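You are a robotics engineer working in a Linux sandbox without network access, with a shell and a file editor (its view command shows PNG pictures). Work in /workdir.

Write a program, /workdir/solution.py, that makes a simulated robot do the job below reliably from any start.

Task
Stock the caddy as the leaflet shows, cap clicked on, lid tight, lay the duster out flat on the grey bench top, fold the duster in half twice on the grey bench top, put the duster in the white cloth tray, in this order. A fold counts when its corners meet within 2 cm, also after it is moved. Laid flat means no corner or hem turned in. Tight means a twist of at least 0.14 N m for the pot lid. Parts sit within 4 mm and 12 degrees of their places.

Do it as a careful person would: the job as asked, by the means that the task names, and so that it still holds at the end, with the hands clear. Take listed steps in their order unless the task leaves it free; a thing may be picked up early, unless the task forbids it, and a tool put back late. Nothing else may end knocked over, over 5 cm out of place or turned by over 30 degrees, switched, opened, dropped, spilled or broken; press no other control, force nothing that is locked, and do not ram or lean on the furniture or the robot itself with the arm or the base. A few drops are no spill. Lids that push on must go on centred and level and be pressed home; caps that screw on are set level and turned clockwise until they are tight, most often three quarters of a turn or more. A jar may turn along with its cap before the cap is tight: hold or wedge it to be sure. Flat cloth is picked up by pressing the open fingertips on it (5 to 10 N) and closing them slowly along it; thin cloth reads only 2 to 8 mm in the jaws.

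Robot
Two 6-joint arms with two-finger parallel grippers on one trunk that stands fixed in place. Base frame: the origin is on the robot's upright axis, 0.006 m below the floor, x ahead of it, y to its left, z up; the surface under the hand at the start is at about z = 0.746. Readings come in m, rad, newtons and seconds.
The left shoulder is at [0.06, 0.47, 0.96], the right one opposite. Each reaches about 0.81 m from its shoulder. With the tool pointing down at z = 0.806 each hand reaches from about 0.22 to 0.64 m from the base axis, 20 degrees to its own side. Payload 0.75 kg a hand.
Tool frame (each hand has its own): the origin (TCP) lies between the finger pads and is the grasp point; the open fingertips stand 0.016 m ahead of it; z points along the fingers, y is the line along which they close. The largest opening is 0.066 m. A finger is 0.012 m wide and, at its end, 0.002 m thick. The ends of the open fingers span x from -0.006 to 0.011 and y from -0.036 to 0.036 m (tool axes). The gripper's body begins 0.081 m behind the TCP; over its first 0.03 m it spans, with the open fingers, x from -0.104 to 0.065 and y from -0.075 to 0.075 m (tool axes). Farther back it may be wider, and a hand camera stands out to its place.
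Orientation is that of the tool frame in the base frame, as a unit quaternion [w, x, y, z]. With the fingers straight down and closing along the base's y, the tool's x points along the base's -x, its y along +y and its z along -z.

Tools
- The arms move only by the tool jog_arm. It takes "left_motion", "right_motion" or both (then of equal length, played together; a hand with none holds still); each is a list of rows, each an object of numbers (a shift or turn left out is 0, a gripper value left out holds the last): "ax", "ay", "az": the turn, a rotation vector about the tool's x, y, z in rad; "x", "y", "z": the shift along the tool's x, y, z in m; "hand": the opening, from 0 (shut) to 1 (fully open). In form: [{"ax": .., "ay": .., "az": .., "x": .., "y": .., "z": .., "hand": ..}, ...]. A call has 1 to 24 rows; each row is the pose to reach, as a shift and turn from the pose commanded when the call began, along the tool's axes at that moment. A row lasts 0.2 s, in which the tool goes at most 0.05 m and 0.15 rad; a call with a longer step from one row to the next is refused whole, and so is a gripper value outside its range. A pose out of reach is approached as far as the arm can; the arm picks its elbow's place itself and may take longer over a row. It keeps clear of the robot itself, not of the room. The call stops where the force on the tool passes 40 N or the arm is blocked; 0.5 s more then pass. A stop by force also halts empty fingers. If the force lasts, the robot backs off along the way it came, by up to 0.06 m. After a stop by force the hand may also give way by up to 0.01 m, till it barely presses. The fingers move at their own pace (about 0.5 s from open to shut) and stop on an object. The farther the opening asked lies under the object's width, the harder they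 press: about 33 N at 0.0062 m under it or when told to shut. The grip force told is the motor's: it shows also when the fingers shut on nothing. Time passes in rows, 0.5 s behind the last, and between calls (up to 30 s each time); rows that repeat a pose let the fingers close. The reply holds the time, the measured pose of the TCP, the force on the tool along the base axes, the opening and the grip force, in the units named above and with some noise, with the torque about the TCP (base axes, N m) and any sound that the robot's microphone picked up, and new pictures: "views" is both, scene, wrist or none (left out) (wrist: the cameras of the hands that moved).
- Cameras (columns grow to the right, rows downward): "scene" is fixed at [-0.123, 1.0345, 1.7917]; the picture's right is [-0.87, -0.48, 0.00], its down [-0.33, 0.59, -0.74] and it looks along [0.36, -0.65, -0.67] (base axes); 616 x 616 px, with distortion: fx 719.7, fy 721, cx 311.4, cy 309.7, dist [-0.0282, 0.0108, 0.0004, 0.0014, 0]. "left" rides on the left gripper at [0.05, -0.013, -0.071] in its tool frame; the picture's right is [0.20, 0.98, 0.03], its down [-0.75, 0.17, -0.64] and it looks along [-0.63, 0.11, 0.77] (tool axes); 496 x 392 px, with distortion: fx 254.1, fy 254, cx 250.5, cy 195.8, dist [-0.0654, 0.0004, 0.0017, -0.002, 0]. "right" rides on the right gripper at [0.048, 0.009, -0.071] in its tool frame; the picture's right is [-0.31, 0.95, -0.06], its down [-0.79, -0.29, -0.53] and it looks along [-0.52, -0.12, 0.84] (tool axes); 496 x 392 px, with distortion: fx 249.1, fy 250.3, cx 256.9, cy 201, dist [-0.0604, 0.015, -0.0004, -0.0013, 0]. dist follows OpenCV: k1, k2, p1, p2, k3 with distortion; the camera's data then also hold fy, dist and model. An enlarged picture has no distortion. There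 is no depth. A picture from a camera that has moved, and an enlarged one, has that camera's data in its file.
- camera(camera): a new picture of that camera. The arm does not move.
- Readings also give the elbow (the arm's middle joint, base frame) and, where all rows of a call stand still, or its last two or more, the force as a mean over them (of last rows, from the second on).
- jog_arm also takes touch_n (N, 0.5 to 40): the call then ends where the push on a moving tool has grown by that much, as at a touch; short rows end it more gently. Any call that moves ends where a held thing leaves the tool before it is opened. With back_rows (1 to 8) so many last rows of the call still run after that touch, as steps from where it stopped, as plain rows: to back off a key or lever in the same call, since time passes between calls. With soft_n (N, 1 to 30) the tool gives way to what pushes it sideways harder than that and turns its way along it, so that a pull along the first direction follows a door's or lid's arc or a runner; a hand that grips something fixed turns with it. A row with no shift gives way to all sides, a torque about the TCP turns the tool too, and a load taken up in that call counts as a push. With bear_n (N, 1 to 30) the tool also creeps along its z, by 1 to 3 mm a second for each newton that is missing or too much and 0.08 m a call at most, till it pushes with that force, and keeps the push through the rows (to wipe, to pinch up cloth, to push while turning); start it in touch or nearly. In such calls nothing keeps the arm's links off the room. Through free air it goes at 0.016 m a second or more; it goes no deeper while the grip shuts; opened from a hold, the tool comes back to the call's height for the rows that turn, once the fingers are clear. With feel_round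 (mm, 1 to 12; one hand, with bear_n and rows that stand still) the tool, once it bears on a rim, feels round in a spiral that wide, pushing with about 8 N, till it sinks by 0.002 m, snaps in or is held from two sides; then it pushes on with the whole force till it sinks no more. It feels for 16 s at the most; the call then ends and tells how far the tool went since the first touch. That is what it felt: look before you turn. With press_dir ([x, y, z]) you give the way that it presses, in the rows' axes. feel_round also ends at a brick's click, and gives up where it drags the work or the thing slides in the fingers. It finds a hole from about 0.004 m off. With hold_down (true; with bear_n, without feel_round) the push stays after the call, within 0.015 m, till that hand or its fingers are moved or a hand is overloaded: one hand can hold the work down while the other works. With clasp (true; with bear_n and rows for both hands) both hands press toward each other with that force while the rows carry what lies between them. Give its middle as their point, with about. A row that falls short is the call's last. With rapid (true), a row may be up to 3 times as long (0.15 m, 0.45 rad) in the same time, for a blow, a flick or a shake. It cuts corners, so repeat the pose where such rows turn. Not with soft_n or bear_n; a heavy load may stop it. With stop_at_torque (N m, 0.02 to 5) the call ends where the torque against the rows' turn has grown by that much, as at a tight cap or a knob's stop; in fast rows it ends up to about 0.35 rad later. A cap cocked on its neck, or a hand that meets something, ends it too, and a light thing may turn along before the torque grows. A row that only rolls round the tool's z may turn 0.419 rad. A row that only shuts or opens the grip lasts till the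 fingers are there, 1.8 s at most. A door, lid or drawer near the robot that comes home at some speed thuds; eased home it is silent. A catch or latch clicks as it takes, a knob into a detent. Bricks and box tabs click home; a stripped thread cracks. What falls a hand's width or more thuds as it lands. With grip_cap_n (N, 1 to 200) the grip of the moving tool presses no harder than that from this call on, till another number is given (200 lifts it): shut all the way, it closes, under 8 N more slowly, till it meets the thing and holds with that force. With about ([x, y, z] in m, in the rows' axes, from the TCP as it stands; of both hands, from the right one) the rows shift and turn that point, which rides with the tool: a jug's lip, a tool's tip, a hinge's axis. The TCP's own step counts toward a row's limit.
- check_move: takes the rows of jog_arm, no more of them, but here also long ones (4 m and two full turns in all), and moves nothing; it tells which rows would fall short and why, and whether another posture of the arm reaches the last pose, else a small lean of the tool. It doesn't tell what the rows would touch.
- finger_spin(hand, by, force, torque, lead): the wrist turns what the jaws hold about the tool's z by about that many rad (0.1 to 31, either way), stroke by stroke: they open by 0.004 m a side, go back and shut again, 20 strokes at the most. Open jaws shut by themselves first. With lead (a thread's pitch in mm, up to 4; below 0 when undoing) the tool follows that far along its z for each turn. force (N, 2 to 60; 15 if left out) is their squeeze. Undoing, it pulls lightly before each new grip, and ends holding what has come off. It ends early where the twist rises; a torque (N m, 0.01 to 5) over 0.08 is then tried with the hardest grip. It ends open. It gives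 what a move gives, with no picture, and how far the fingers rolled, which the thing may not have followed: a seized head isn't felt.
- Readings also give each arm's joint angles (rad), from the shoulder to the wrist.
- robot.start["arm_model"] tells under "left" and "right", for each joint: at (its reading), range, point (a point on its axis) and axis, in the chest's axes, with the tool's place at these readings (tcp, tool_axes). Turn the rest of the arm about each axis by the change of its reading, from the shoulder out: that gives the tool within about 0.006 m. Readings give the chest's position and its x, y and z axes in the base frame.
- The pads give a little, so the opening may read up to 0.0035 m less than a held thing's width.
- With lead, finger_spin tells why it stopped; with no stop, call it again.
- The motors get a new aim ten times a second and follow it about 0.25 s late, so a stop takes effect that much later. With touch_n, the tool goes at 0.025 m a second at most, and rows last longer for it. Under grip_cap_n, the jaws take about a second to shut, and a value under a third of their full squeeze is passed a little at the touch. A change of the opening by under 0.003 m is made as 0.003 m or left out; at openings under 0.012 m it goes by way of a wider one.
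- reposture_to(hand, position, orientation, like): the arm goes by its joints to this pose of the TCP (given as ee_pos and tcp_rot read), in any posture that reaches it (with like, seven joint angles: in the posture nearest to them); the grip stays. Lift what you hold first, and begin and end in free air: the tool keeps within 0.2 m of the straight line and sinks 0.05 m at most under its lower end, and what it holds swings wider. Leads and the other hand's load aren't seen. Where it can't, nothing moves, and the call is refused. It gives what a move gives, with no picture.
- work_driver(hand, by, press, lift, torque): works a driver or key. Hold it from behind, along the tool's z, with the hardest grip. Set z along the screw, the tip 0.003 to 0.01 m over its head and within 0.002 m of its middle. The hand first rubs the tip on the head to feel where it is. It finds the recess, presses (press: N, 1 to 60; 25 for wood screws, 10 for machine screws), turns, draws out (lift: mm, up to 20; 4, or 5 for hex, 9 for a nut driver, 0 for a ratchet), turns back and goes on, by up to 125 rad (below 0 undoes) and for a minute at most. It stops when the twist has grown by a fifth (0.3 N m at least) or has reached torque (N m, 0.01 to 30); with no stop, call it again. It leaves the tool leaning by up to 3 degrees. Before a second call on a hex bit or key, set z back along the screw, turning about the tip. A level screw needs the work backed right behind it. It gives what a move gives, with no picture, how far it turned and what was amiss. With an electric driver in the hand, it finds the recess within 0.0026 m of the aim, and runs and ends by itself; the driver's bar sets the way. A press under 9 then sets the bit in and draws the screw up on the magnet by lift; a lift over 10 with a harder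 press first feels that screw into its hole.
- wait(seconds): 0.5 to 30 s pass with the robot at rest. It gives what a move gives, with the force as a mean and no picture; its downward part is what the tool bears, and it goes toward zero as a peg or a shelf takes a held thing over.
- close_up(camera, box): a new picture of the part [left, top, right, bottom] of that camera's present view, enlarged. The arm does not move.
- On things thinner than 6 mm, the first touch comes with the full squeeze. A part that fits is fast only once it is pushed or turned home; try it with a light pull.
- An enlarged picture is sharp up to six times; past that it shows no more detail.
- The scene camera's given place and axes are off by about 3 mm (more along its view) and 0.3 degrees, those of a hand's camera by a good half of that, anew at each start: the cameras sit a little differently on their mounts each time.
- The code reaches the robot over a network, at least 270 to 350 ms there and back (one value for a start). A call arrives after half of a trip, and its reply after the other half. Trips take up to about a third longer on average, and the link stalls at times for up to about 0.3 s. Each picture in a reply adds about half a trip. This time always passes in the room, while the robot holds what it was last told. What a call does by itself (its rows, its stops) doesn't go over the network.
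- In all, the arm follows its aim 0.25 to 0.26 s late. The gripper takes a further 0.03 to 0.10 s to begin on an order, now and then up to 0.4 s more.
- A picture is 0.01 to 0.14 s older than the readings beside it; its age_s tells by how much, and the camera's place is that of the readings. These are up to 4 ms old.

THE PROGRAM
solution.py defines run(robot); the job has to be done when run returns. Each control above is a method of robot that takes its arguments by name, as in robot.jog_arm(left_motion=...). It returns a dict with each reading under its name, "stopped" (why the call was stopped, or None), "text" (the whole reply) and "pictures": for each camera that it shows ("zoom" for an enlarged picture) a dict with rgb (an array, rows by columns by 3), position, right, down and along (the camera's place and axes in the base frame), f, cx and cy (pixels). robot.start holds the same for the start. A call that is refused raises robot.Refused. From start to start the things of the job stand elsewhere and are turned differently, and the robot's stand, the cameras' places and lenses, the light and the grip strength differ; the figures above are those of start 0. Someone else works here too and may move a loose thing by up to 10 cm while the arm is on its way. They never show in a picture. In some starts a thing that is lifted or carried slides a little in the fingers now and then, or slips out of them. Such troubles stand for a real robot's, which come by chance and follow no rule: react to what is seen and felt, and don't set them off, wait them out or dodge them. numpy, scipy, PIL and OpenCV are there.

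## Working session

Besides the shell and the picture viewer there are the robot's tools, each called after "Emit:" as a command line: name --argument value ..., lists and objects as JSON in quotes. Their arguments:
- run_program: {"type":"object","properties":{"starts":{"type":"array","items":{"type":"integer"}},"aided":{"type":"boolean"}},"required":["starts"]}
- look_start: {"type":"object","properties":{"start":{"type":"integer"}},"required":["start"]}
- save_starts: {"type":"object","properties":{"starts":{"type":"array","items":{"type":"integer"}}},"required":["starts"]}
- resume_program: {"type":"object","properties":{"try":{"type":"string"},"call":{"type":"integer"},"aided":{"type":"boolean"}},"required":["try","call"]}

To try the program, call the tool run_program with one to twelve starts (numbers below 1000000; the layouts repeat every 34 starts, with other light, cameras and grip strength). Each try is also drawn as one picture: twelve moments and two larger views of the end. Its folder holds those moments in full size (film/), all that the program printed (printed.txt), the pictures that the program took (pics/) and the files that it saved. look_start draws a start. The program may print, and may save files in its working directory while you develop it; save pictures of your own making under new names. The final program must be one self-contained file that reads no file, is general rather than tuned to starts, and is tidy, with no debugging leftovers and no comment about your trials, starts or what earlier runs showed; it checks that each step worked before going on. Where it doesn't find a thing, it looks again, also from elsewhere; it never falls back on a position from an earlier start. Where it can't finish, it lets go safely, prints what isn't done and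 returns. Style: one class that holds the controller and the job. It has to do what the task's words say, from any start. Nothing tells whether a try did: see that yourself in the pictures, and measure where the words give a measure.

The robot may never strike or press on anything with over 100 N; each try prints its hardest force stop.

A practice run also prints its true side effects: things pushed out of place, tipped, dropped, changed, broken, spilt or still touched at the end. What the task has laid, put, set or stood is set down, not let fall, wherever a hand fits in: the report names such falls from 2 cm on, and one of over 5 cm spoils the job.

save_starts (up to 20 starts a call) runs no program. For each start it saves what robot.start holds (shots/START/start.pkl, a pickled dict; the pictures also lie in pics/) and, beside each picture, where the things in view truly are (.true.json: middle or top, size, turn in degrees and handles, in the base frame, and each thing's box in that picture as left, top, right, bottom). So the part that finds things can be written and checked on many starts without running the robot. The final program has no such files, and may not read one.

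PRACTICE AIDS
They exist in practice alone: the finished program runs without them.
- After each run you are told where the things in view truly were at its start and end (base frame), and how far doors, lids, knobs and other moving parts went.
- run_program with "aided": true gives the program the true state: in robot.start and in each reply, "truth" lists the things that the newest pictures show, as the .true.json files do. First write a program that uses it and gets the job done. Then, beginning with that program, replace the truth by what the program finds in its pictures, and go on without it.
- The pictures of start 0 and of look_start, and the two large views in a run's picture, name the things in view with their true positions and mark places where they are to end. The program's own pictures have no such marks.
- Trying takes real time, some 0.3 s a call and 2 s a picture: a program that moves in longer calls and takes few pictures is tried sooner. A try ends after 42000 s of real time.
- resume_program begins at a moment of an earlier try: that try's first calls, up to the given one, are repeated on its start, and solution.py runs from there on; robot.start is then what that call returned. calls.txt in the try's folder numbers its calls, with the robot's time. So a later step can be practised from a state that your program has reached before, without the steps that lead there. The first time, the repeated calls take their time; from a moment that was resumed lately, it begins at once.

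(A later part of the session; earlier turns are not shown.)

View /workdir/tmp/o.png

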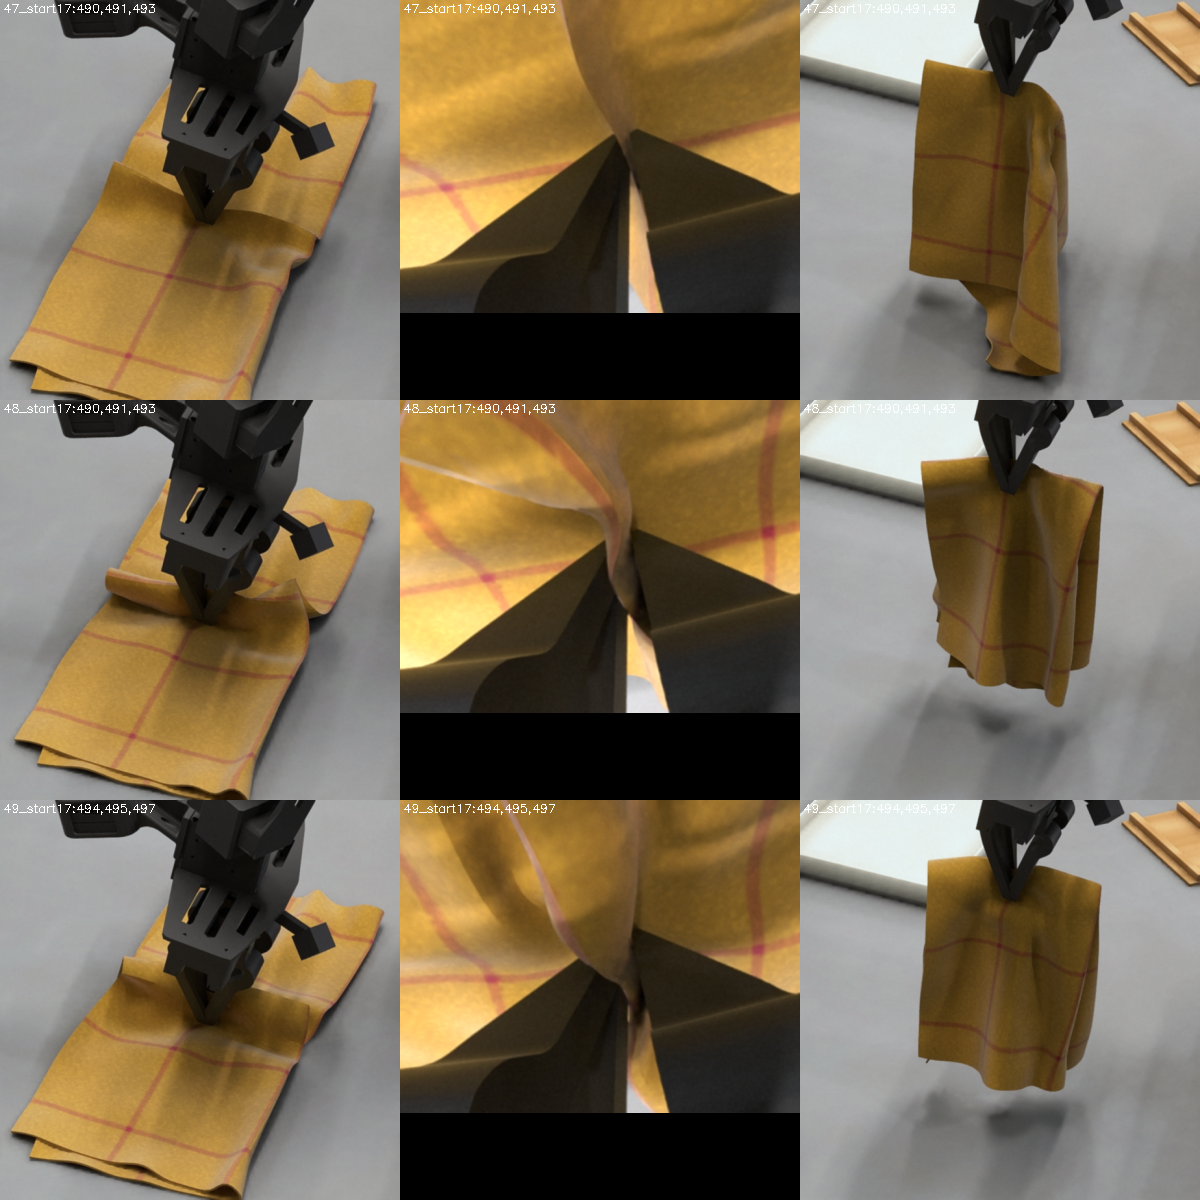

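```bash
cd /workdir && cat > tmp/e.py <<'EOF'
from dev.ed import *
f='70_cloth.py'
put(f,'pinch','''    def gather(self, stances, width, force, outward=None):
        """Shut the fingertips along the cloth: from both sides, or from outward to a finger that stays."""
        widths = np.r_[width, np.linspace(width, 0, 8)]
        self.press(stances, widths, force, outward, widths / 2)
        if max(map(self.width, stances)) > 0.012:
            self.press(stances, [0.0, 0.0], force)
        self.press(self.raised(stances, 0.004), [0.0, 0.0], 0.0)
        for hand in stances: self.note('pinch', hand, width, force, self.width(hand), self.force(hand), (self.tips(hand) - stances[hand])[:3, 3] * 1000, stances[hand][:2, 3] * 1000, 'lean', np.arccos(-stances[hand][2, 2]))  #D

    def pinch(self, stances, width, outward=None, thickness=0.0):
        """Take hold of flat cloth; gather more of it till the fold in the jaws is so thick."""
        empty = stances
        for force in (4.5, 6.5, 8.5):
            self.touch_down(self.raised(empty, 0.0, outward, width / 2), width)
            self.gather(empty, width, force, outward)
            empty = {hand: tips for hand, tips in empty.items() if not self.holds_cloth(hand)}
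            if not empty:
                break
            self.press(empty, np.linspace(0, width, 5), 2.0, outward, np.linspace(0, width / 2, 5))
            width = min(width + 0.006, OPENING)
        self.check_hold(stances)
        for _ in range(2):
            if min(map(self.width, stances)) < thickness:
                self.press(self.raised(stances, 0.014), np.linspace(0, 0.05, 5), 0.0)
                self.gather(stances, 0.05, 7.0)
''')
put(f,'lay_down','''    def lay_down(self, ends, way, drop):
        """Lower cloth that hangs from the fingers while they go along a way, so that it lies out behind them; let go."""
        def trailed(height, back, lean):
            return {hand: pose(turn(lean * np.cross(UP, way)) @ tips[:3, :3], tips[:3, 3] + height * UP - back * way)
                    for hand, tips in ends.items()}

        self.sweep([trailed(drop + 0.04, drop + 0.09, 0.0)])
        self.sweep([trailed(drop - 0.005, drop + 0.055, 0.0), trailed(drop - 0.035, drop, 0.1),
                    trailed(0.025, 0.03, 0.6), trailed(0.01, 0.0, 0.6)], 0.014)
        self.check_hold(ends)
        self.note('   laid', [(self.tips(h)[:3, 3] - ends[h][:3, 3]) * 1000 for h in ends], [self.width(h) for h in ends]); self.look('scene', self.place["duster"][:3, 3] + box_corners((0.2, 0.3, 0.02))); self.note('   ', self.own())  #D
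        self.play({hand: [self.aim[hand]] for hand in ends}, dict.fromkeys(ends, 0.018))
        self.sweep([trailed(0.025, -0.04, 0.6), trailed(0.09, -0.05, 0.3)], 0.015, touching=False)
''')
import re
s=open('src/'+f).read()
for n in ('release','towpath','run_up'): s=re.sub(r'    def '+n+r'\(.*?\n\n(?=    def )','',s,1,re.S)
open('src/'+f,'w').write(s)
sub(f,'def fold(self, rim, spots, across, drop, crease):','def fold(self, rim, spots, across, drop, crease, width, thickness):')
sub(f,'self.pinch(stances, 0.045)','self.pinch(stances, width, thickness=thickness)')
sub(f,'self.site @ pose(about_z(np.pi), -0.08 * EX))','self.site @ pose(about_z(np.pi), -0.06 * EX), 0.045, 0.0)')
put(f,'fold_across','''    def fold_across(self):
        rim = self.see_duster()
        box, hand = rim_box(rim), self.nearer_hand(self.place["tray"][:3, 3])
        self.fold(rim, {hand: box.mean(0)}, unit(box[1] - box[0] + box[2] - box[3]), DUSTER_SIZE[1] / 2 - 0.025,
                  self.site @ pose(about_z(-SENSE[hand] * np.pi / 2), [-0.03, -0.12 * SENSE[hand], 0]), OPENING, 0.0025)
''')
sub('10_head.py','TRAIL = 0.125\n','')
EOF
python tmp/e.py; cat > tmp/y6.py <<'EOF'
STATE='/workdir/runs/042_start17/state_480_fold1.pkl'
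def experiment(j):
    at_call(j,'042_start17',482)
    j.fold_across();j.see_duster();j.mark('fold2')
EOF
python build.py tmp/y6.py; python tmp/show.py 2 600 042_start17:465,462; python dev/show.py tint
```

```text
def tint(view, colour):
    """How well each pixel fits a colour, from 0 to 1."""
    if colour not in view:
        hue, saturation, value = cv2.split(view["hsv"])
        if colour == "black":
            share = ramp(value, 0.48, 0.34) * ramp(saturation * value, 0.14, 0.08)
        elif colour == "light":
            share = 2 * np.clip(value * (1 - saturation) - 0.8, 0, 1)
        elif colour == "grey":
            share = ramp(value, 0.45, 0.62) * ramp(saturation, 0.2, 0.1)
        elif colour == "slate":
            share = ramp(value, 0.08, 0.16) * ramp(value, 1.25, 1.05) * ramp(saturation, 0.3, 0.15)
        else:
            middle, spread, least = HUES[colour]
            saturation = saturation + 0.3 * np.maximum(value - 1.5, 0)
            share = (ramp(np.abs((hue - middle + 180) % 360 - 180), spread + 4, spread - 4)
                     * ramp(saturation, least - 0.07, least + 0.07) * ramp(saturation * value, 0.03, 0.08))
            if colour == "blue":
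                share = share * saturation * value
                strong = share[share > 0.15]
                share = np.minimum(share / (np.percentile(strong, 80) if strong.size > 30 else 1.0), 1.2)
        view[colour] = share.astype(np.float32)
    return view[colour]/workdir/tmp/e.py:45: DeprecationWarning: 'count' is passed as positional argument
  for n in ('release','towpath','run_up'): s=re.sub(r'    def '+n+r'\(.*?\n\n(?=    def )','',s,1,re.S)
```

View /workdir/tmp/o.png

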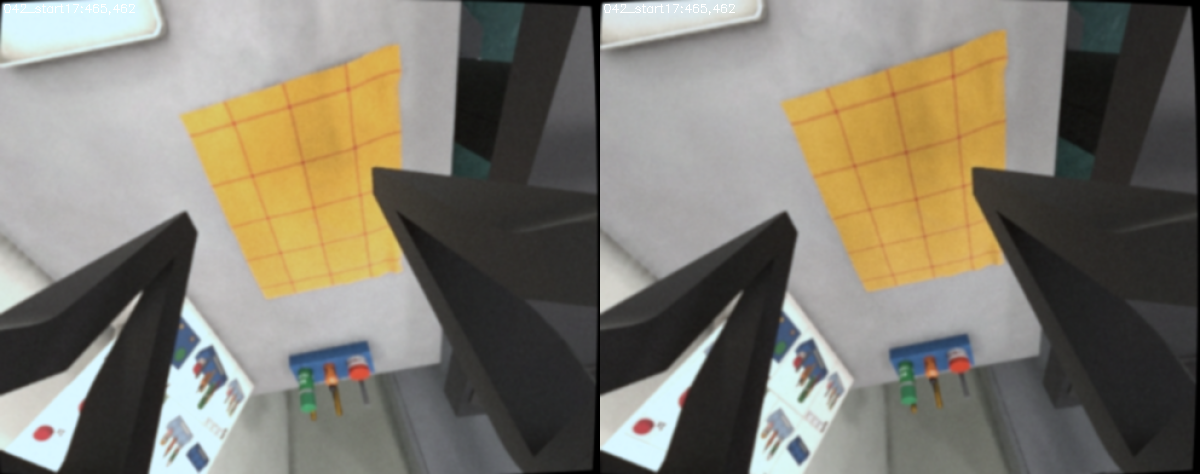

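Emit:
resume_program --try "042_start17" --call 482 --aided true

```text
start 17: the program ran to its end; ended at 976 s after 19 calls; force stops 0; side effects: none; picture: runs/050_start17/film.png
truly, at the start (base frame, m): care caddy middle [0.447, 0.421, 0.752], turned -176.0 degrees; spray can middle [0.344, 0.3, 0.787], turned -62.0 degrees; grease pot middle [0.417, 0.064, 0.763], turned -90.0 degrees; oil bottle middle [0.582, 0.212, 0.787], turned -16.0 degrees; wire brush middle [0.379, -0.407, 0.75], turned -100.0 degrees; brass rod middle [0.337, -0.397, 0.753], turned -137.0 degrees; polishing stone middle [0.29, -0.384, 0.749], turned -136.0 degrees; can cap middle [0.518, 0.177, 0.75], turned -3.0 degrees; pot lid middle [0.34, -0.014, 0.743], turned 128.0 degrees; duster middle [0.508, -0.099, 0.755], its own corners [[0.42, -0.053, 0.737], [0.438, -0.172, 0.737], [0.585, -0.078, 0.737], [0.544, 0.025, 0.737]], 28% lying open; grey bench top top [0.559, -0.054, 0.737], turned -87.0 degrees; white cloth tray top [0.609, -0.384, 0.741], turned -95.0 degrees; cloth tray middle [0.609, -0.384, 0.749], turned -95.0 degrees; tool rest middle [0.337, -0.456, 0.743], turned -137.0 degrees
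truly, at the end (base frame, m): care caddy middle [0.447, 0.422, 0.752], turned -177.0 degrees; spray can middle [0.511, 0.407, 0.794], turned -41.0 degrees; grease pot middle [0.389, 0.399, 0.77], turned 146.0 degrees; oil bottle middle [0.453, 0.404, 0.794], turned 2.0 degrees; wire brush middle [0.509, 0.456, 0.799], turned -177.0 degrees; brass rod middle [0.45, 0.453, 0.799], turned 21.0 degrees; polishing stone middle [0.386, 0.45, 0.794], turned 93.0 degrees; can cap middle [0.511, 0.407, 0.838], turned 19.0 degrees; pot lid middle [0.389, 0.399, 0.793], turned -70.0 degrees; duster middle [0.394, -0.055, 0.744], its own corners [[0.438, 0.057, 0.75], [0.458, 0.01, 0.737], [0.434, 0.011, 0.737], [0.455, 0.023, 0.757]], 27% lying open; grey bench top top [0.559, -0.054, 0.737], turned -87.0 degrees; white cloth tray top [0.609, -0.384, 0.741], turned -95.0 degrees; tool rest middle [0.337, -0.456, 0.743], turned -137.0 degrees; cloth tray middle [0.609, -0.384, 0.749], turned -95.0 degrees
```

```bash
cd /workdir && cut -c1-200 runs/050_start17/notes.txt; python tmp/show.py 2 600 050_start17:492,496,500,501
```

```text
[484 940.6] cloth area 0.496 sides [356. 138. 359. 133.] dent 10 | (0.51, 14) [[450, 179, 2], [464, -172, 3], [450, -184, 9], [469, 168, 3]] 
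[486 945.4] aim right [ 1.78 -1.78] 1.0
[490 954.8] pinch right 0.066 4.5 0.0029 [2.5 1.8 0.3] [ 1.5  -0.45  3.97] [403.83  -4.65] lean 0.17
[491 954.8]    pinched [[447, 164, 4], [461, -146, 3], [446, -157, 9], [469, 142, 3]]
[493 958.5]    hanging [[440, 8, 19], [458, -25, 49], [457, -34, 47], [467, 3, 51]]
[495 967.0]    laid [array([-1.57,  2.65, 12.16])] [0.0029]
[496 967.0]     [[434, 58, 14], [454, 11, 0], [430, 12, 0], [451, 23, 21]]
[501 975.4] cloth area 0.25 sides [188. 141. 200. 123.] dent 22 | (0.27, 38) [[435, 58, 13], [454, 11, 0], [430, 12, 0], [451, 24, 20]] 
[501 975.4] MARK fold2 real 80 cpu 1
```

View /workdir/tmp/o.png

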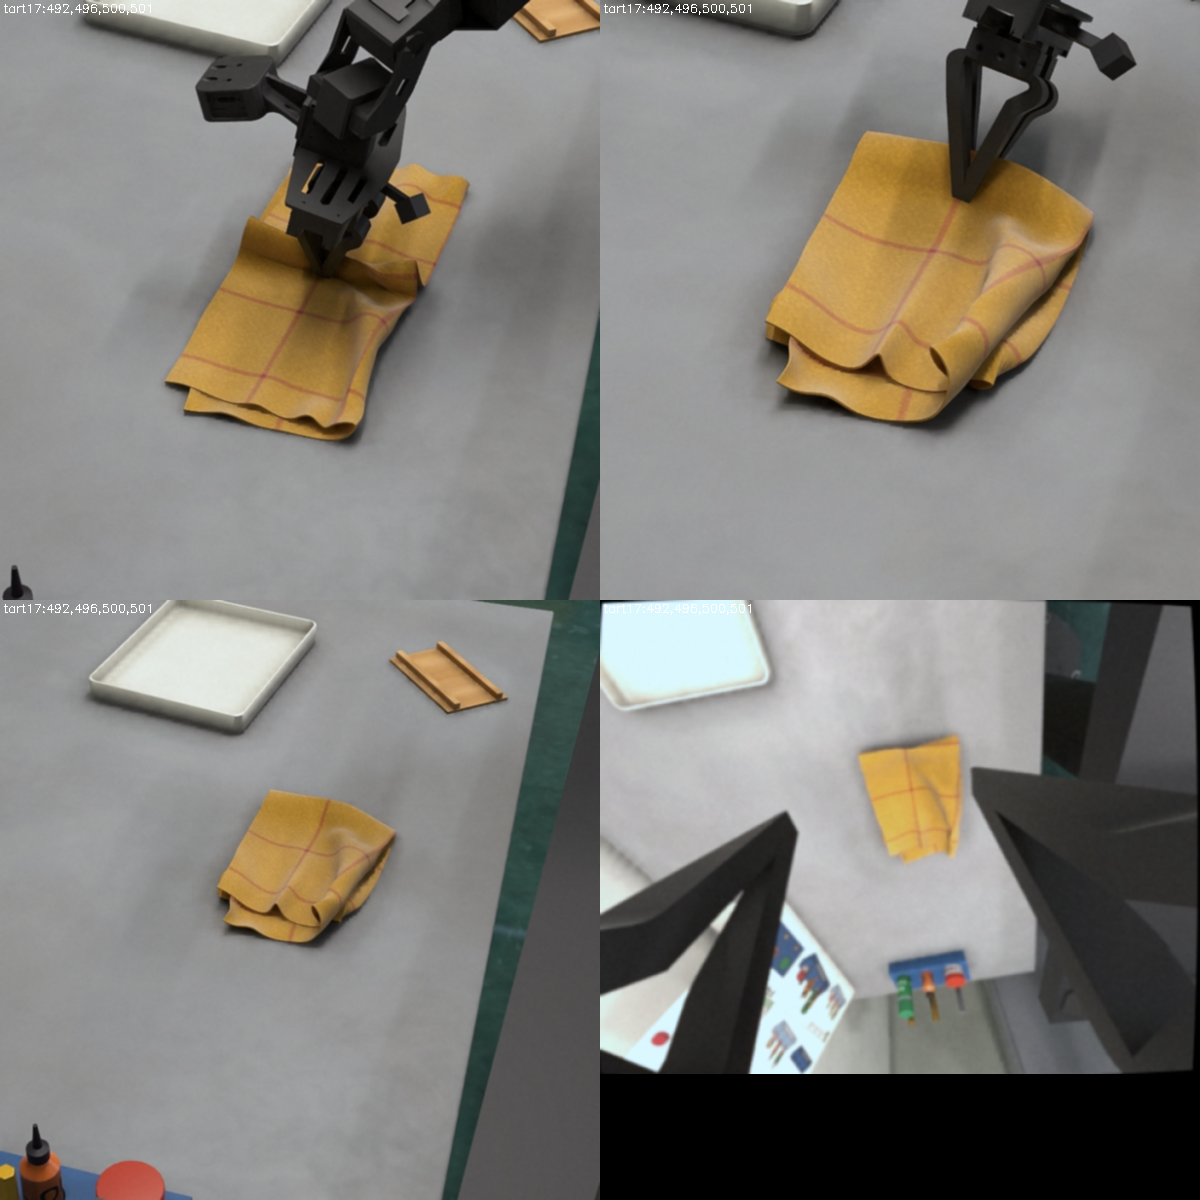

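```bash
cd /workdir && cat > tmp/e.py <<'EOF'
from dev.ed import *
f='70_cloth.py'
sub(f,'bare = cv2.erode(1 - tint(second, "black"), np.ones((5, 5))) * (1 - tint(second, "cloth"))','bare = cv2.erode(ramp(second["hsv"][..., 2], 0.55, 0.7), np.ones((5, 5))) * (1 - tint(second, "cloth"))')
sub(f,'def pinch(self, stances, width, outward=None, thickness=0.0):','def pinch(self, stances, width, force, outward=None, thickness=0.0):')
sub(f,'for force in (4.5, 6.5, 8.5):','for more in (0.0, 2.0, 4.0):')
sub(f,'self.gather(empty, width, force, outward)','self.gather(empty, width, force + more, outward)')
sub(f,'self.gather(stances, 0.05, 7.0)','self.gather(stances, 0.05, force)')
sub(f,'self.pinch(stances, 0.036)','self.pinch(stances, 0.036, 4.5)')
sub(f,'self.pinch(stances, width, thickness=thickness)','self.pinch(stances, width, V.get("f", 11.0), thickness=thickness)')
sub(f,'-0.06 * EX), 0.045, 0.0)','-0.06 * EX), V.get("w1", 0.04), 0.0)')
sub(f,'left - 0.03 * along, "right": right + 0.03 * along','left - V.get("in1", 0.03) * along, "right": right + V.get("in1", 0.03) * along')
sub('dev/harness.py','class Dev(Job):','V = {}\nclass Dev(Job):')
sub('dev/harness.py',"own, d and {k: v for k, v in d.items() if k not in ('name', 'centre', 'corners', 'own_corners', 'top_z', 'lies_open', 'box')} or '')","own, own and d['lies_open'] < .6 and ('GAP', [int(length(np.array(own[a]) - own[b])) for a, b in ((0, 3), (1, 2), (0, 1), (2, 3), (0, 2), (1, 3))]) or '')")
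EOF
python tmp/e.py; grep -n "self.pinch(\|take_aim(" src/70_cloth.py; cat > tmp/y6.py <<'EOF'
STATE='/workdir/runs/042_start17/state_462_flat.pkl'
def experiment(j):
    V.update(next_variant())
    j.fold_lengthwise();j.mark('fold1');j.fold_across();j.see_duster();j.mark('fold2')
EOF
echo 'f=11' > tmp/queue.txt; python build.py tmp/y6.py
```

```text
158:    def take_aim(self, stances, rim):
230:        self.take_aim({hand: tips}, rim)
289:        self.take_aim(stances, rim)
290:        self.pinch(stances, 0.036, 4.5)
358:        stances = self.take_aim({hand: stance[1] for hand, stance in stances.items()}, rim)
359:        self.pinch(stances, width, V.get("f", 11.0), thickness=thickness)
412:        tips = self.take_aim({hand: stance[1]}, rim)[hand]
413:        self.pinch({hand: tips}, 0.05)
```

Emit:
resume_program --try "042_start17" --call 462 --aided true

```text
start 17: the program ran to its end; ended at 976 s after 40 calls; force stops 0; side effects: none; picture: runs/051_start17/film.png
truly, at the start (base frame, m): care caddy middle [0.447, 0.421, 0.752], turned -176.0 degrees; spray can middle [0.344, 0.3, 0.787], turned -62.0 degrees; grease pot middle [0.417, 0.064, 0.763], turned -90.0 degrees; oil bottle middle [0.582, 0.212, 0.787], turned -16.0 degrees; wire brush middle [0.379, -0.407, 0.75], turned -100.0 degrees; brass rod middle [0.337, -0.397, 0.753], turned -137.0 degrees; polishing stone middle [0.29, -0.384, 0.749], turned -136.0 degrees; can cap middle [0.518, 0.177, 0.75], turned -3.0 degrees; pot lid middle [0.34, -0.014, 0.743], turned 128.0 degrees; duster middle [0.508, -0.099, 0.755], its own corners [[0.42, -0.053, 0.737], [0.438, -0.172, 0.737], [0.585, -0.078, 0.737], [0.544, 0.025, 0.737]], 28% lying open; grey bench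 top top [0.559, -0.054, 0.737], turned -87.0 degrees; white cloth tray top [0.609, -0.384, 0.741], turned -95.0 degrees; cloth tray middle [0.609, -0.384, 0.749], turned -95.0 degrees; tool rest middle [0.337, -0.456, 0.743], turned -137.0 degrees
truly, at the end (base frame, m): care caddy middle [0.447, 0.422, 0.752], turned -177.0 degrees; spray can middle [0.511, 0.407, 0.794], turned -41.0 degrees; grease pot middle [0.389, 0.399, 0.77], turned 146.0 degrees; oil bottle middle [0.453, 0.404, 0.794], turned 2.0 degrees; wire brush middle [0.509, 0.456, 0.799], turned -177.0 degrees; brass rod middle [0.45, 0.453, 0.799], turned 21.0 degrees; polishing stone middle [0.386, 0.45, 0.794], turned 93.0 degrees; can cap middle [0.511, 0.407, 0.838], turned 19.0 degrees; pot lid middle [0.389, 0.399, 0.793], turned -70.0 degrees; duster middle [0.391, -0.058, 0.741], its own corners [[0.436, 0.046, 0.739], [0.455, 0.02, 0.743], [0.459, 0.014, 0.737], [0.458, 0.028, 0.745]], 27% lying open; grey bench top top [0.559, -0.054, 0.737], turned -87.0 degrees; white cloth tray top [0.609, -0.384, 0.741], turned -95.0 degrees; tool rest middle [0.337, -0.456, 0.743], turned -137.0 degrees; cloth tray middle [0.609, -0.384, 0.749], turned -95.0 degrees
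```

```bash
cd /workdir && cat > tmp/f.sh <<'EOF'
#!/bin/bash
# f.sh RUN... : notes and fold pictures
A=""; for r in "$@"; do d=$(basename runs/${r}*); grep -v 'MARK\| aim ' runs/$d/notes.txt | cut -c1-220; N=$(grep ' pinched \| hanging \| cloth ' runs/$d/notes.txt | tail -n +2 | sed 's/^\[\([0-9]*\) [0-9.]*\] cloth.*/f\1/; s/^\[\([0-9]*\).*/\1/' | tr '\n' ','); A="$A $d:${N%,}"; done; python tmp/show.py ${C:-3} ${W:-440} $A
EOF
chmod +x tmp/f.sh; tmp/f.sh 051
```

```text
VARIANT f=11
[465 894.0] cloth area 0.968 sides [352. 268. 351. 270.] dent 11 | (0.98, 10) [[273, 161, 4], [278, -187, 2], [549, -181, 0], [539, 171, 0]] 
[473 917.6] pinch left 0.04 11.0 0.0021 [ 1.2 -2.1 -2.5] [-0.91  0.43  3.48] [408.33 139.62] lean 0.0
[473 917.6] pinch right 0.04 11.0 0.0021 [ 0.   0.6 -2.6] [-1.18  0.03  3.41] [ 418.73 -154.49] lean 0.0
[474 917.6]    pinched [[289, 163, 4], [294, -188, 3], [515, -191, 0], [529, 163, 0]]
[476 920.9]    hanging [[411, 165, 46], [410, -183, 39], [419, -193, 55], [414, 160, 35]]
[478 929.3]    laid [array([ 5.05, -2.14, 14.08]), array([ 1.62,  1.87, 12.02])] [0.0021, 0.0021]
[479 929.3]     [[478, 172, 2], [478, -181, 3], [467, -190, 10], [489, 165, 5]]
[485 940.7] cloth area 0.495 sides [353. 138. 358. 134.] dent 9 | (0.5, 17) [[478, 172, 2], [482, -180, 2], [471, -189, 10], [490, 165, 4]] ('GAP', [14, 16, 352, 354, 361, 345])
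[491 954.2] pinch right 0.066 11.0 0.0029 [2.8 1.9 8.7] [ 2.6  -2.09  4.05] [426.35  -9.69] lean 0.17
[492 954.2]    pinched [[482, 143, 2], [481, -154, 1], [472, -162, 10], [493, 131, 5]]
[494 958.0]    hanging [[463, 2, 27], [490, -17, 49], [485, -28, 43], [477, 19, 43]]
[496 966.8]    laid [array([-1.27,  3.09, 12.34])] [0.0029]
[497 966.8]     [[434, 45, 1], [451, 20, 6], [455, 15, 0], [454, 25, 7]]
[502 975.1] cloth area 0.259 sides [183. 136. 189. 140.] dent 21 | (0.27, 19) [[433, 47, 2], [451, 21, 6], [455, 15, 0], [454, 29, 8]] ('GAP', [28, 9, 31, 16, 38, 8])
```

View /workdir/tmp/o.png

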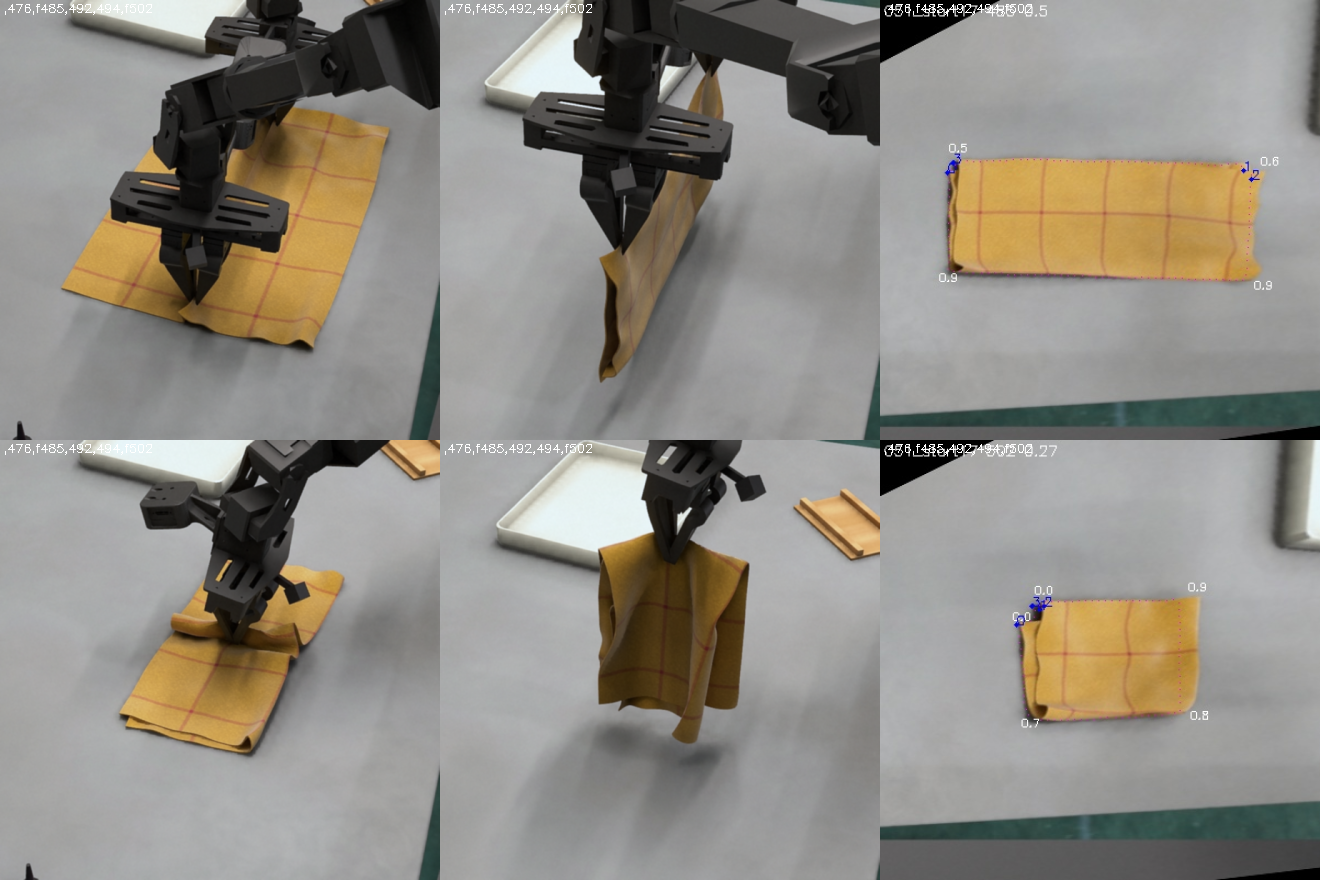

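```bash
cd /workdir && python dev/show.py rim_corners rim_box arm_spine; cat > tmp/y6.py <<'EOF'
STATE='/workdir/runs/042_start17/state_462_flat.pkl'
def snap(j,tag,p,s=(.1,.1,.04)):
    j.look('scene',p+box_corners(s));j.note('   SNAP',tag,j.own(),[j.width(h) for h in HANDS])
def experiment(j):
    V.update(next_variant())
    rim=j.see_duster();box=rim_box(rim);c=box.mean(0)
    al=unit(box[1]-box[0]+box[2]-box[3]);al=al*np.sign(al[1]);ac=np.cross(al,UP)
    C=lambda sx,sy: box[((box-c)@(sx*ac+sy*al)).argmax()]
    w,d,lean=V['w'],V['d'],V['lean'];st={};ends={};outs={}
    if V.get('tent'):
        o=unit(-ac-al);t={'left':j.stance('left',C(-1,-1)-.03*o,o)[1]}
        j.hover_over(t,.06,.04);j.pinch(t,.04,4.5);j.set_jaws('left',.012);j.sweep([j.raised(t,.1)],touching=False);snap(j,'tent',C(-1,-1))
    for h in HANDS:
        o,o2=unit(ac-SENSE[h]*al),unit(-ac-SENSE[h]*al);sp=C(1,-SENSE[h])-d*o;goal=C(-1,-SENSE[h])-(d+w/2)*o2+.008*UP
        move=shifted(hinge(turn(lean*np.cross(UP,o2))@swing(o,-o2),sp),goal-sp)
        st[h]=j.stance(h,sp,o,[shifted(move,.03*UP)])[1];ends[h]=move@st[h];outs[h]=o2
    j.take_aim(st,rim);j.pinch(st,w,4.5);snap(j,'pinched',c,(.3,.4,.02))
    def arc(t): return {h:pose(between(st[h],ends[h],t)[:3,:3],st[h][:3,3]+(1-np.cos(np.pi*t))/2*(ends[h]-st[h])[:3,3]+.07*np.sin(np.pi*t)*UP) for h in HANDS}
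    j.sweep([arc(t) for t in np.linspace(.1,.6,6)],.012);snap(j,'mid',c,(.3,.4,.02))
    j.sweep([arc(t) for t in np.linspace(.7,1,4)],.012);snap(j,'down',C(-1,1))
    j.play({h:[j.aim[h]]*3 for h in HANDS},dict.fromkeys(HANDS,V['open']));snap(j,'open',C(-1,1))
    j.sweep([j.raised(ends,0.004,outs,.06),j.raised(ends,.08,outs,.06)],.012,touching=False)
    j.see_duster();snap(j,'end',C(-1,1));snap(j,'end',C(-1,-1));j.mark('fold1')
EOF
cat > tmp/g.sh <<'EOF'
#!/bin/bash
# g.sh RUN... : notes and SNAP pictures
A=""; for r in "$@"; do d=$(basename runs/${r}*); grep -v 'MARK\| aim ' runs/$d/notes.txt | cut -c1-220; N=$(grep ' SNAP \| cloth ' runs/$d/notes.txt | tail -n +2 | sed 's/^\[\([0-9]*\) [0-9.]*\] cloth.*/f\1/; s/^\[\([0-9]*\).*/\1/' | tr '\n' ','); A="$A $d:${N%,}"; done; python tmp/show.py ${C:-4} ${W:-400} $A
EOF
chmod +x tmp/g.sh; echo 'w=.034,d=.022,lean=.5,open=.008,tent=1' > tmp/queue.txt; python build.py tmp/y6.py
```

```text
def rim_corners(rim):
    """The corners of a cloth's rim: tip, the ways of the rim before and after it, how square it is."""
    def spot(offset):
        return np.roll(rim, -offset, 0)

    def opening(before, after):
        return np.arctan2(np.cross(after, before)[:, 2], (after * before).sum(1)) % (2 * np.pi)

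    sharp = opening(spot(-9) - rim, spot(9) - rim) + opening(spot(-20) - rim, spot(20) - rim)
    before, after = unit(spot(-32) - spot(-4)), unit(spot(32) - spot(4))
    crooked = np.max([length(np.cross(spot(way * offset) - spot(way * 4), side))
                      for way, side in ((-1, before), (1, after)) for offset in range(0, 32, 4)], 0)
    square = np.exp(-((opening(before, after) - np.pi / 2) / 0.35) ** 2 - (crooked / 0.007) ** 2)
    tips = np.flatnonzero((sharp == ndimage.minimum_filter1d(sharp, 25, mode="wrap")) & (sharp < 5.2))
    return [(rim[i], before[i], after[i], square[i]) for i in tips]
def rim_box(rim):
    """The four-sided figure whose sides run along most of a rim, anticlockwise, a long side first."""
    box = np.c_[cv2.boxPoints(cv2.minAreaRect(rim[:, :2].astype(np.float32))), np.full(4, rim[0, 2])]
    box = box[::1 if ring_area(box) > 0 else -1]
    nearest = segment_gap(rim[:, None], box, np.roll(box, -1, 0)).argmin(1)
    lines = []
    for side in range(4):
        points = np.vstack([rim[nearest == side], box[side], box[(side + 1) % 4]])
        dx, dy, x, y = cv2.fitLine(1000 * points[:, :2].astype(np.float32), cv2.DIST_HUBER, 0, 0.01, 0.001).ravel()
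        lines.append([dy, -dx, (dx * y - dy * x) / 1000])
    meets = np.cross(np.roll(lines, 1, 0), lines)
    box[:, :2] = meets[:, :2] / meets[:, 2:]
    return np.roll(box, int(length(box[1] - box[0]) < length(box[2] - box[1])), 0)
    def arm_spine(self, hand, q):
        """Points along an arm, with the radius that it has there."""
        elbow, tool = arm_frames(hand, q + self.zero[hand])
        wrist, body = carry(tool, [[0, 0, -HAND_LENGTH], [-0.02, 0, -0.1]])
        links = [(SHOULDER[hand] - 0.12 * UP, elbow, 0.06), (elbow, wrist, 0.055), (wrist, body, 0.09),
                 (body, tool[:3, 3], 0.045)]
        return np.vstack([np.c_[np.linspace(a, b, 7), np.full(7, radius)] for a, b, radius in links])
```

Emit:
resume_program --try "042_start17" --call 462 --aided true

```text
start 17: the program ran to its end; ended at 921 s after 13 calls; force stops 0; side effects: none; picture: runs/052_start17/film.png
truly, at the start (base frame, m): care caddy middle [0.447, 0.421, 0.752], turned -176.0 degrees; spray can middle [0.344, 0.3, 0.787], turned -62.0 degrees; grease pot middle [0.417, 0.064, 0.763], turned -90.0 degrees; oil bottle middle [0.582, 0.212, 0.787], turned -16.0 degrees; wire brush middle [0.379, -0.407, 0.75], turned -100.0 degrees; brass rod middle [0.337, -0.397, 0.753], turned -137.0 degrees; polishing stone middle [0.29, -0.384, 0.749], turned -136.0 degrees; can cap middle [0.518, 0.177, 0.75], turned -3.0 degrees; pot lid middle [0.34, -0.014, 0.743], turned 128.0 degrees; duster middle [0.508, -0.099, 0.755], its own corners [[0.42, -0.053, 0.737], [0.438, -0.172, 0.737], [0.585, -0.078, 0.737], [0.544, 0.025, 0.737]], 28% lying open; grey bench top top [0.559, -0.054, 0.737], turned -87.0 degrees; white cloth tray top [0.609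, -0.384, 0.741], turned -95.0 degrees; cloth tray middle [0.609, -0.384, 0.749], turned -95.0 degrees; tool rest middle [0.337, -0.456, 0.743], turned -137.0 degrees
truly, at the end (base frame, m): care caddy middle [0.447, 0.422, 0.752], turned -177.0 degrees; spray can middle [0.511, 0.407, 0.794], turned -41.0 degrees; grease pot middle [0.389, 0.399, 0.77], turned 146.0 degrees; oil bottle middle [0.453, 0.404, 0.794], turned 2.0 degrees; wire brush middle [0.509, 0.456, 0.799], turned -177.0 degrees; brass rod middle [0.45, 0.453, 0.799], turned 21.0 degrees; polishing stone middle [0.386, 0.45, 0.794], turned 93.0 degrees; can cap middle [0.511, 0.407, 0.838], turned 19.0 degrees; pot lid middle [0.389, 0.399, 0.793], turned -70.0 degrees; duster middle [0.399, -0.024, 0.738], its own corners [[0.265, 0.144, 0.741], [0.276, -0.187, 0.737], [0.539, -0.2, 0.737], [0.531, 0.154, 0.737]], 98% lying open; grey bench top top [0.559, -0.054, 0.737], turned -87.0 degrees; white cloth tray top [0.609, -0.384, 0.741], turned -95.0 degrees; tool rest middle [0.337, -0.456, 0.743], turned -137.0 degrees; cloth tray middle [0.609, -0.384, 0.749], turned -95.0 degrees
Traceback (most recent call last):
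  File "solution.py", line 2474, in run
    try: experiment(job)
         ~~~~~~~~~~^^^^^
  File "solution.py", line 2500, in experiment
    st[h]=j.stance(h,sp,o,[shifted(move,.03*UP)])[1];ends[h]=move@st[h];outs[h]=o2
          ~~~~~~~~~~~~~~~~~~~~~~~~~~~~~~~~~~~~~~~^^^
TypeError: 'NoneType' object is not subscriptable
```

```bash
cd /workdir && tmp/g.sh 052
```

```text
VARIANT w=.034,d=.022,lean=.5,open=.008,tent=1
[465 894.0] cloth area 0.97 sides [352. 269. 351. 270.] dent 11 | (0.98, 10) [[273, 161, 4], [278, -187, 2], [549, -181, 0], [539, 171, 0]] 
[472 917.1] pinch left 0.04 4.5 0.0021 [ 2.2 -8.4 -0.9] [-0.85 -1.27  5.81] [ 304.52 -166.49] lean 0.68
[475 920.5]    SNAP tent [[262, 146, 4], [271, -185, 0], [534, -200, 0], [528, 154, 0]] [0.0122, 0.0659]
[475 920.5] Traceback (most recent call last):
  File "solution.py", line 2474, in run
    try: experiment(job)
         ~~~~~~~~~~^^^^^
  File "solution.py", line 2500, in experiment
    st[h]=j.stance(h,sp,o,[shifted(move,.03*UP)])[1];ends[h]=move@st[h];outs[h]=o2
          ~~~~~~~~~~~~~~~~~~~~~~~~~~~~~~~~~~~~~~~^^^
TypeError: 'NoneType' object is not subscriptable
```

View /workdir/tmp/o.png

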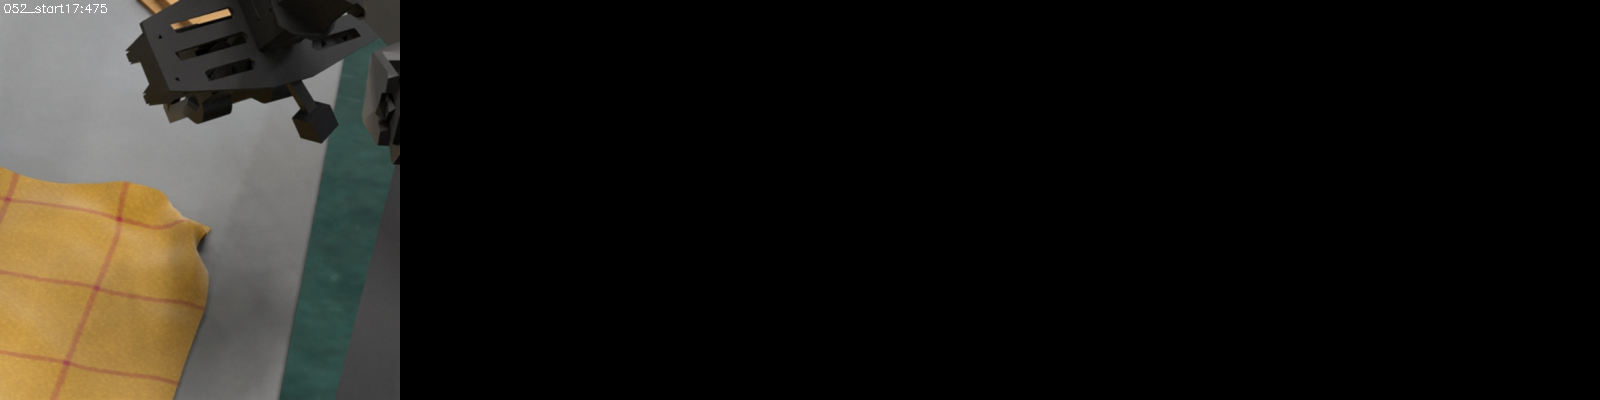

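```bash
cd /workdir && cat dev/util.py | head -40; cat > tmp/b.py <<'EOF'
from dev.util import *
j=state('042_start17','462_flat') if 0 else None
class R: start={}
j=Dev(R,'/workdir/runs/042_start17/state_462_flat.pkl')
for h in HANDS:
  for lean in (0,.3,.5):
    o,o2=unit(EX-SENSE[h]*EY),unit(-EX-SENSE[h]*EY);sp=np.array([.54,-SENSE[h]*.175,j.level])-.022*o;goal=np.array([.275,-SENSE[h]*.175,j.level])-.04*o2+.008*UP
    move=shifted(hinge(turn(lean*np.cross(UP,o2))@swing(o,-o2),sp),goal-sp)
    for flip in (-1,1):
        tips=pose(pointing_down(bearing(o)+flip*np.pi/2,0),sp)
        print(h,lean,flip,[(j.posture(h,t),round(j.clearance(h,j.posture(h,t),.05,('bench','duster')),3)) for m in (np.eye(4),move) for t in [m@tips@pose(np.eye(3),-TIPS)]])
EOF
python tmp/b.py
```

```text
import sys,glob,json,pickle;sys.path[:0]=['/workdir/dev','/workdir/tmp']
from lib import *
from mont import mont
def views(run):
    """call number -> (view loader, log entry)"""
    run=sorted(glob.glob(f'/workdir/runs/{run}*'),key=len)[0];log=pickle.load(open(run+'/log.pkl','rb'))
    fs=sorted(glob.glob(run+'/pics/*.png'),key=lambda f:int(f.split('/')[-1].split('_')[0]));ls=[l for l in log if l['control'] in('camera','close_up')]
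    fs=fs[len(fs)-len(ls):]
    return {l['n']:(f,l) for f,l in zip(fs,ls)}
def load(e):
    f,l=e;p=json.load(open(f[:-3]+'json'));p['rgb']=cv2.imread(f)[...,::-1];return make_view(p,l['frame'],l['grey'])
def state(run,name=''):
    run=sorted(glob.glob(f'/workdir/runs/{run}*'),key=len)[0];f=sorted(glob.glob(f'{run}/state_*{name}.pkl'),key=lambda f:int(f.split('state_')[1].split('_')[0]))[-1]
    j=Dev.__new__(Dev);j.__dict__.update(pickle.load(open(f,'rb')));j.note=print;return j
def bgr(im): return (im*150).clip(0,255).astype(np.uint8)[...,::-1].copy()
def topdown(v,c,half=.25,cell=.001): return bgr(sample(v['image'],project(v,level_grid(np.array(c),half,cell)[::-1,::-1].transpose(1,0,2))))
left 0 -1 [(array([ 0.58,  0.98,  1.01,  0.04,  1.11, -0.19]), np.float64(0.112)), (array([ 0.93,  0.53,  1.9 ,  0.04,  0.68, -1.42]), np.float64(0.029))]
left 0 1 [(array([0.58, 0.96, 1.06, 0.04, 1.09, 2.95]), np.float64(0.119)), (array([0.91, 0.53, 1.9 , 0.04, 0.67, 1.71]), np.float64(0.061))]
left 0.3 -1 [(array([ 0.58,  0.98,  1.01,  0.04,  1.11, -0.19]), np.float64(0.112)), (array([ 0.95,  0.43,  2.16, -0.16,  0.22, -1.2 ]), np.float64(0.002))]
left 0.3 1 [(array([0.58, 0.96, 1.06, 0.04, 1.09, 2.95]), np.float64(0.119)), (array([ 0.94,  0.43,  2.17, -0.14,  0.22,  1.91]), np.float64(0.04))]
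left 0.5 -1 [(array([ 0.58,  0.98,  1.01,  0.04,  1.11, -0.19]), np.float64(0.112)), (array([ 0.98,  0.42,  2.31, -2.16,  0.08,  0.81]), np.float64(-0.018))]
left 0.5 1 [(array([0.58, 0.96, 1.06, 0.04, 1.09, 2.95]), np.float64(0.119)), (array([ 0.96,  0.41,  2.32, -2.24,  0.07, -2.27]), np.float64(0.022))]
right 0 -1 [(array([0.58, 0.99, 1.  , 0.01, 1.16, 2.89]), np.float64(0.052)), (array([0.91, 0.55, 1.88, 0.01, 0.73, 1.65]), np.float64(0.064))]
right 0 1 [(array([ 0.58,  1.02,  0.95,  0.01,  1.19, -0.25]), np.float64(0.056)), (array([ 0.92,  0.55,  1.87,  0.01,  0.73, -1.48]), np.float64(0.029))]
right 0.3 -1 [(array([0.58, 0.99, 1.  , 0.01, 1.16, 2.89]), np.float64(0.052)), (array([ 0.93,  0.45,  2.14, -0.17,  0.27,  1.83]), np.float64(0.043))]
right 0.3 1 [(array([ 0.58,  1.02,  0.95,  0.01,  1.19, -0.25]), np.float64(0.056)), (array([ 0.95,  0.45,  2.14, -0.18,  0.28, -1.28]), np.float64(0.002))]
right 0.5 -1 [(array([0.58, 0.99, 1.  , 0.01, 1.16, 2.89]), np.float64(0.052)), (array([ 0.95,  0.43,  2.29, -2.24,  0.11, -2.37]), np.float64(0.032))]
right 0.5 1 [(array([ 0.58,  1.02,  0.95,  0.01,  1.19, -0.25]), np.float64(0.056)), (array([ 0.97,  0.43,  2.29, -2.16,  0.11,  0.71]), np.float64(-0.014))]
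```

```bash
cd /workdir && sed -i 's/\[shifted(move,.03\*UP)\]/[shifted(hinge(swing(o,-o2),sp),goal-sp)]/' tmp/y6.py; echo 'w=.034,d=.022,lean=.25,open=.012' > tmp/queue.txt; python build.py tmp/y6.py
```

```text
(no output)
```

Emit:
resume_program --try "042_start17" --call 462 --aided true

```text
start 17: the program ran to its end; ended at 960 s after 35 calls; force stops 0; side effects: none; picture: runs/053_start17/film.png
truly, at the start (base frame, m): care caddy middle [0.447, 0.421, 0.752], turned -176.0 degrees; spray can middle [0.344, 0.3, 0.787], turned -62.0 degrees; grease pot middle [0.417, 0.064, 0.763], turned -90.0 degrees; oil bottle middle [0.582, 0.212, 0.787], turned -16.0 degrees; wire brush middle [0.379, -0.407, 0.75], turned -100.0 degrees; brass rod middle [0.337, -0.397, 0.753], turned -137.0 degrees; polishing stone middle [0.29, -0.384, 0.749], turned -136.0 degrees; can cap middle [0.518, 0.177, 0.75], turned -3.0 degrees; pot lid middle [0.34, -0.014, 0.743], turned 128.0 degrees; duster middle [0.508, -0.099, 0.755], its own corners [[0.42, -0.053, 0.737], [0.438, -0.172, 0.737], [0.585, -0.078, 0.737], [0.544, 0.025, 0.737]], 28% lying open; grey bench top top [0.559, -0.054, 0.737], turned -87.0 degrees; white cloth tray top [0.609, -0.384, 0.741], turned -95.0 degrees; cloth tray middle [0.609, -0.384, 0.749], turned -95.0 degrees; tool rest middle [0.337, -0.456, 0.743], turned -137.0 degrees
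truly, at the end (base frame, m): care caddy middle [0.447, 0.422, 0.752], turned -177.0 degrees; spray can middle [0.511, 0.407, 0.794], turned -41.0 degrees; grease pot middle [0.389, 0.399, 0.77], turned 146.0 degrees; oil bottle middle [0.453, 0.404, 0.794], turned 2.0 degrees; wire brush middle [0.509, 0.456, 0.799], turned -177.0 degrees; brass rod middle [0.45, 0.453, 0.799], turned 21.0 degrees; polishing stone middle [0.386, 0.45, 0.794], turned 93.0 degrees; can cap middle [0.511, 0.407, 0.838], turned 19.0 degrees; pot lid middle [0.389, 0.399, 0.793], turned -70.0 degrees; duster middle [0.348, -0.004, 0.739], its own corners [[0.279, 0.165, 0.741], [0.287, -0.181, 0.741], [0.298, -0.17, 0.754], [0.299, 0.143, 0.763]], 50% lying open; grey bench top top [0.559, -0.054, 0.737], turned -87.0 degrees; white cloth tray top [0.609, -0.384, 0.741], turned -95.0 degrees; cloth tray middle [0.609, -0.384, 0.749], turned -95.0 degrees; tool rest middle [0.337, -0.456, 0.743], turned -137.0 degrees
```

```bash
cd /workdir && tmp/g.sh 053
```

```text
VARIANT w=.034,d=.022,lean=.25,open=.012
[465 894.0] cloth area 0.97 sides [352. 269. 351. 270.] dent 11 | (0.98, 10) [[273, 161, 4], [278, -187, 2], [549, -181, 0], [539, 171, 0]] 
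[473 913.2] pinch left 0.034 4.5 0.0021 [-0.2 -1.  -1.1] [-3.02 -1.08  2.03] [527.88 155.22] lean 0.0
[473 913.2] pinch right 0.034 4.5 0.0 [-5.2 -3.1  2.2] [0.38 1.52 3.79] [ 536.88 -164.76] lean 0.0
[478 923.4] pinch right 0.04 6.5 0.0 [0.3 1.3 4.2] [-0.89  4.5   3.73] [ 536.88 -164.76] lean 0.0
[483 937.5] pinch right 0.046 8.5 0.0017 [-4.1 -0.6 -0.3] [-2.58  5.27  4.23] [ 536.88 -164.76] lean 0.0
[484 937.5]    SNAP pinched [[279, 168, 4], [288, -178, 3], [530, -159, 1], [526, 160, 0]] [0.0021, 0.0017]
[486 942.2]    SNAP mid [[279, 168, 4], [284, -178, 2], [385, -156, 74], [388, 142, 66]] [0.0021, 0.0017]
[488 946.0]    SNAP down [[277, 167, 5], [282, -178, 4], [305, -152, 10], [309, 130, 5]] [0.0021, 0.0017]
[490 948.0]    SNAP open [[277, 167, 5], [282, -179, 5], [299, -150, 12], [311, 130, 6]] [0.012, 0.0118]
[491 950.6]    >> jog_arm None | left hand out of reach, approached as far as the arm can: row 6 (row 6: the arm would meet the robot's body; short by 0.006 m and 0.0 rad)
[495 958.3] cloth area 0.486 sides [347. 135. 357. 133.] dent 5 | (0.5, 26) [[276, 167, 4], [282, -179, 4], [293, -168, 17], [296, 145, 26]] ('GAP', [36, 20, 346, 313, 335, 325])
[496 958.3]    SNAP end [[276, 167, 4], [282, -179, 4], [293, -168, 17], [296, 145, 26]] [0.0659, 0.0659]
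[497 958.3]    SNAP end [[276, 167, 4], [282, -179, 4], [293, -168, 17], [296, 145, 26]] [0.0659, 0.0659]
```

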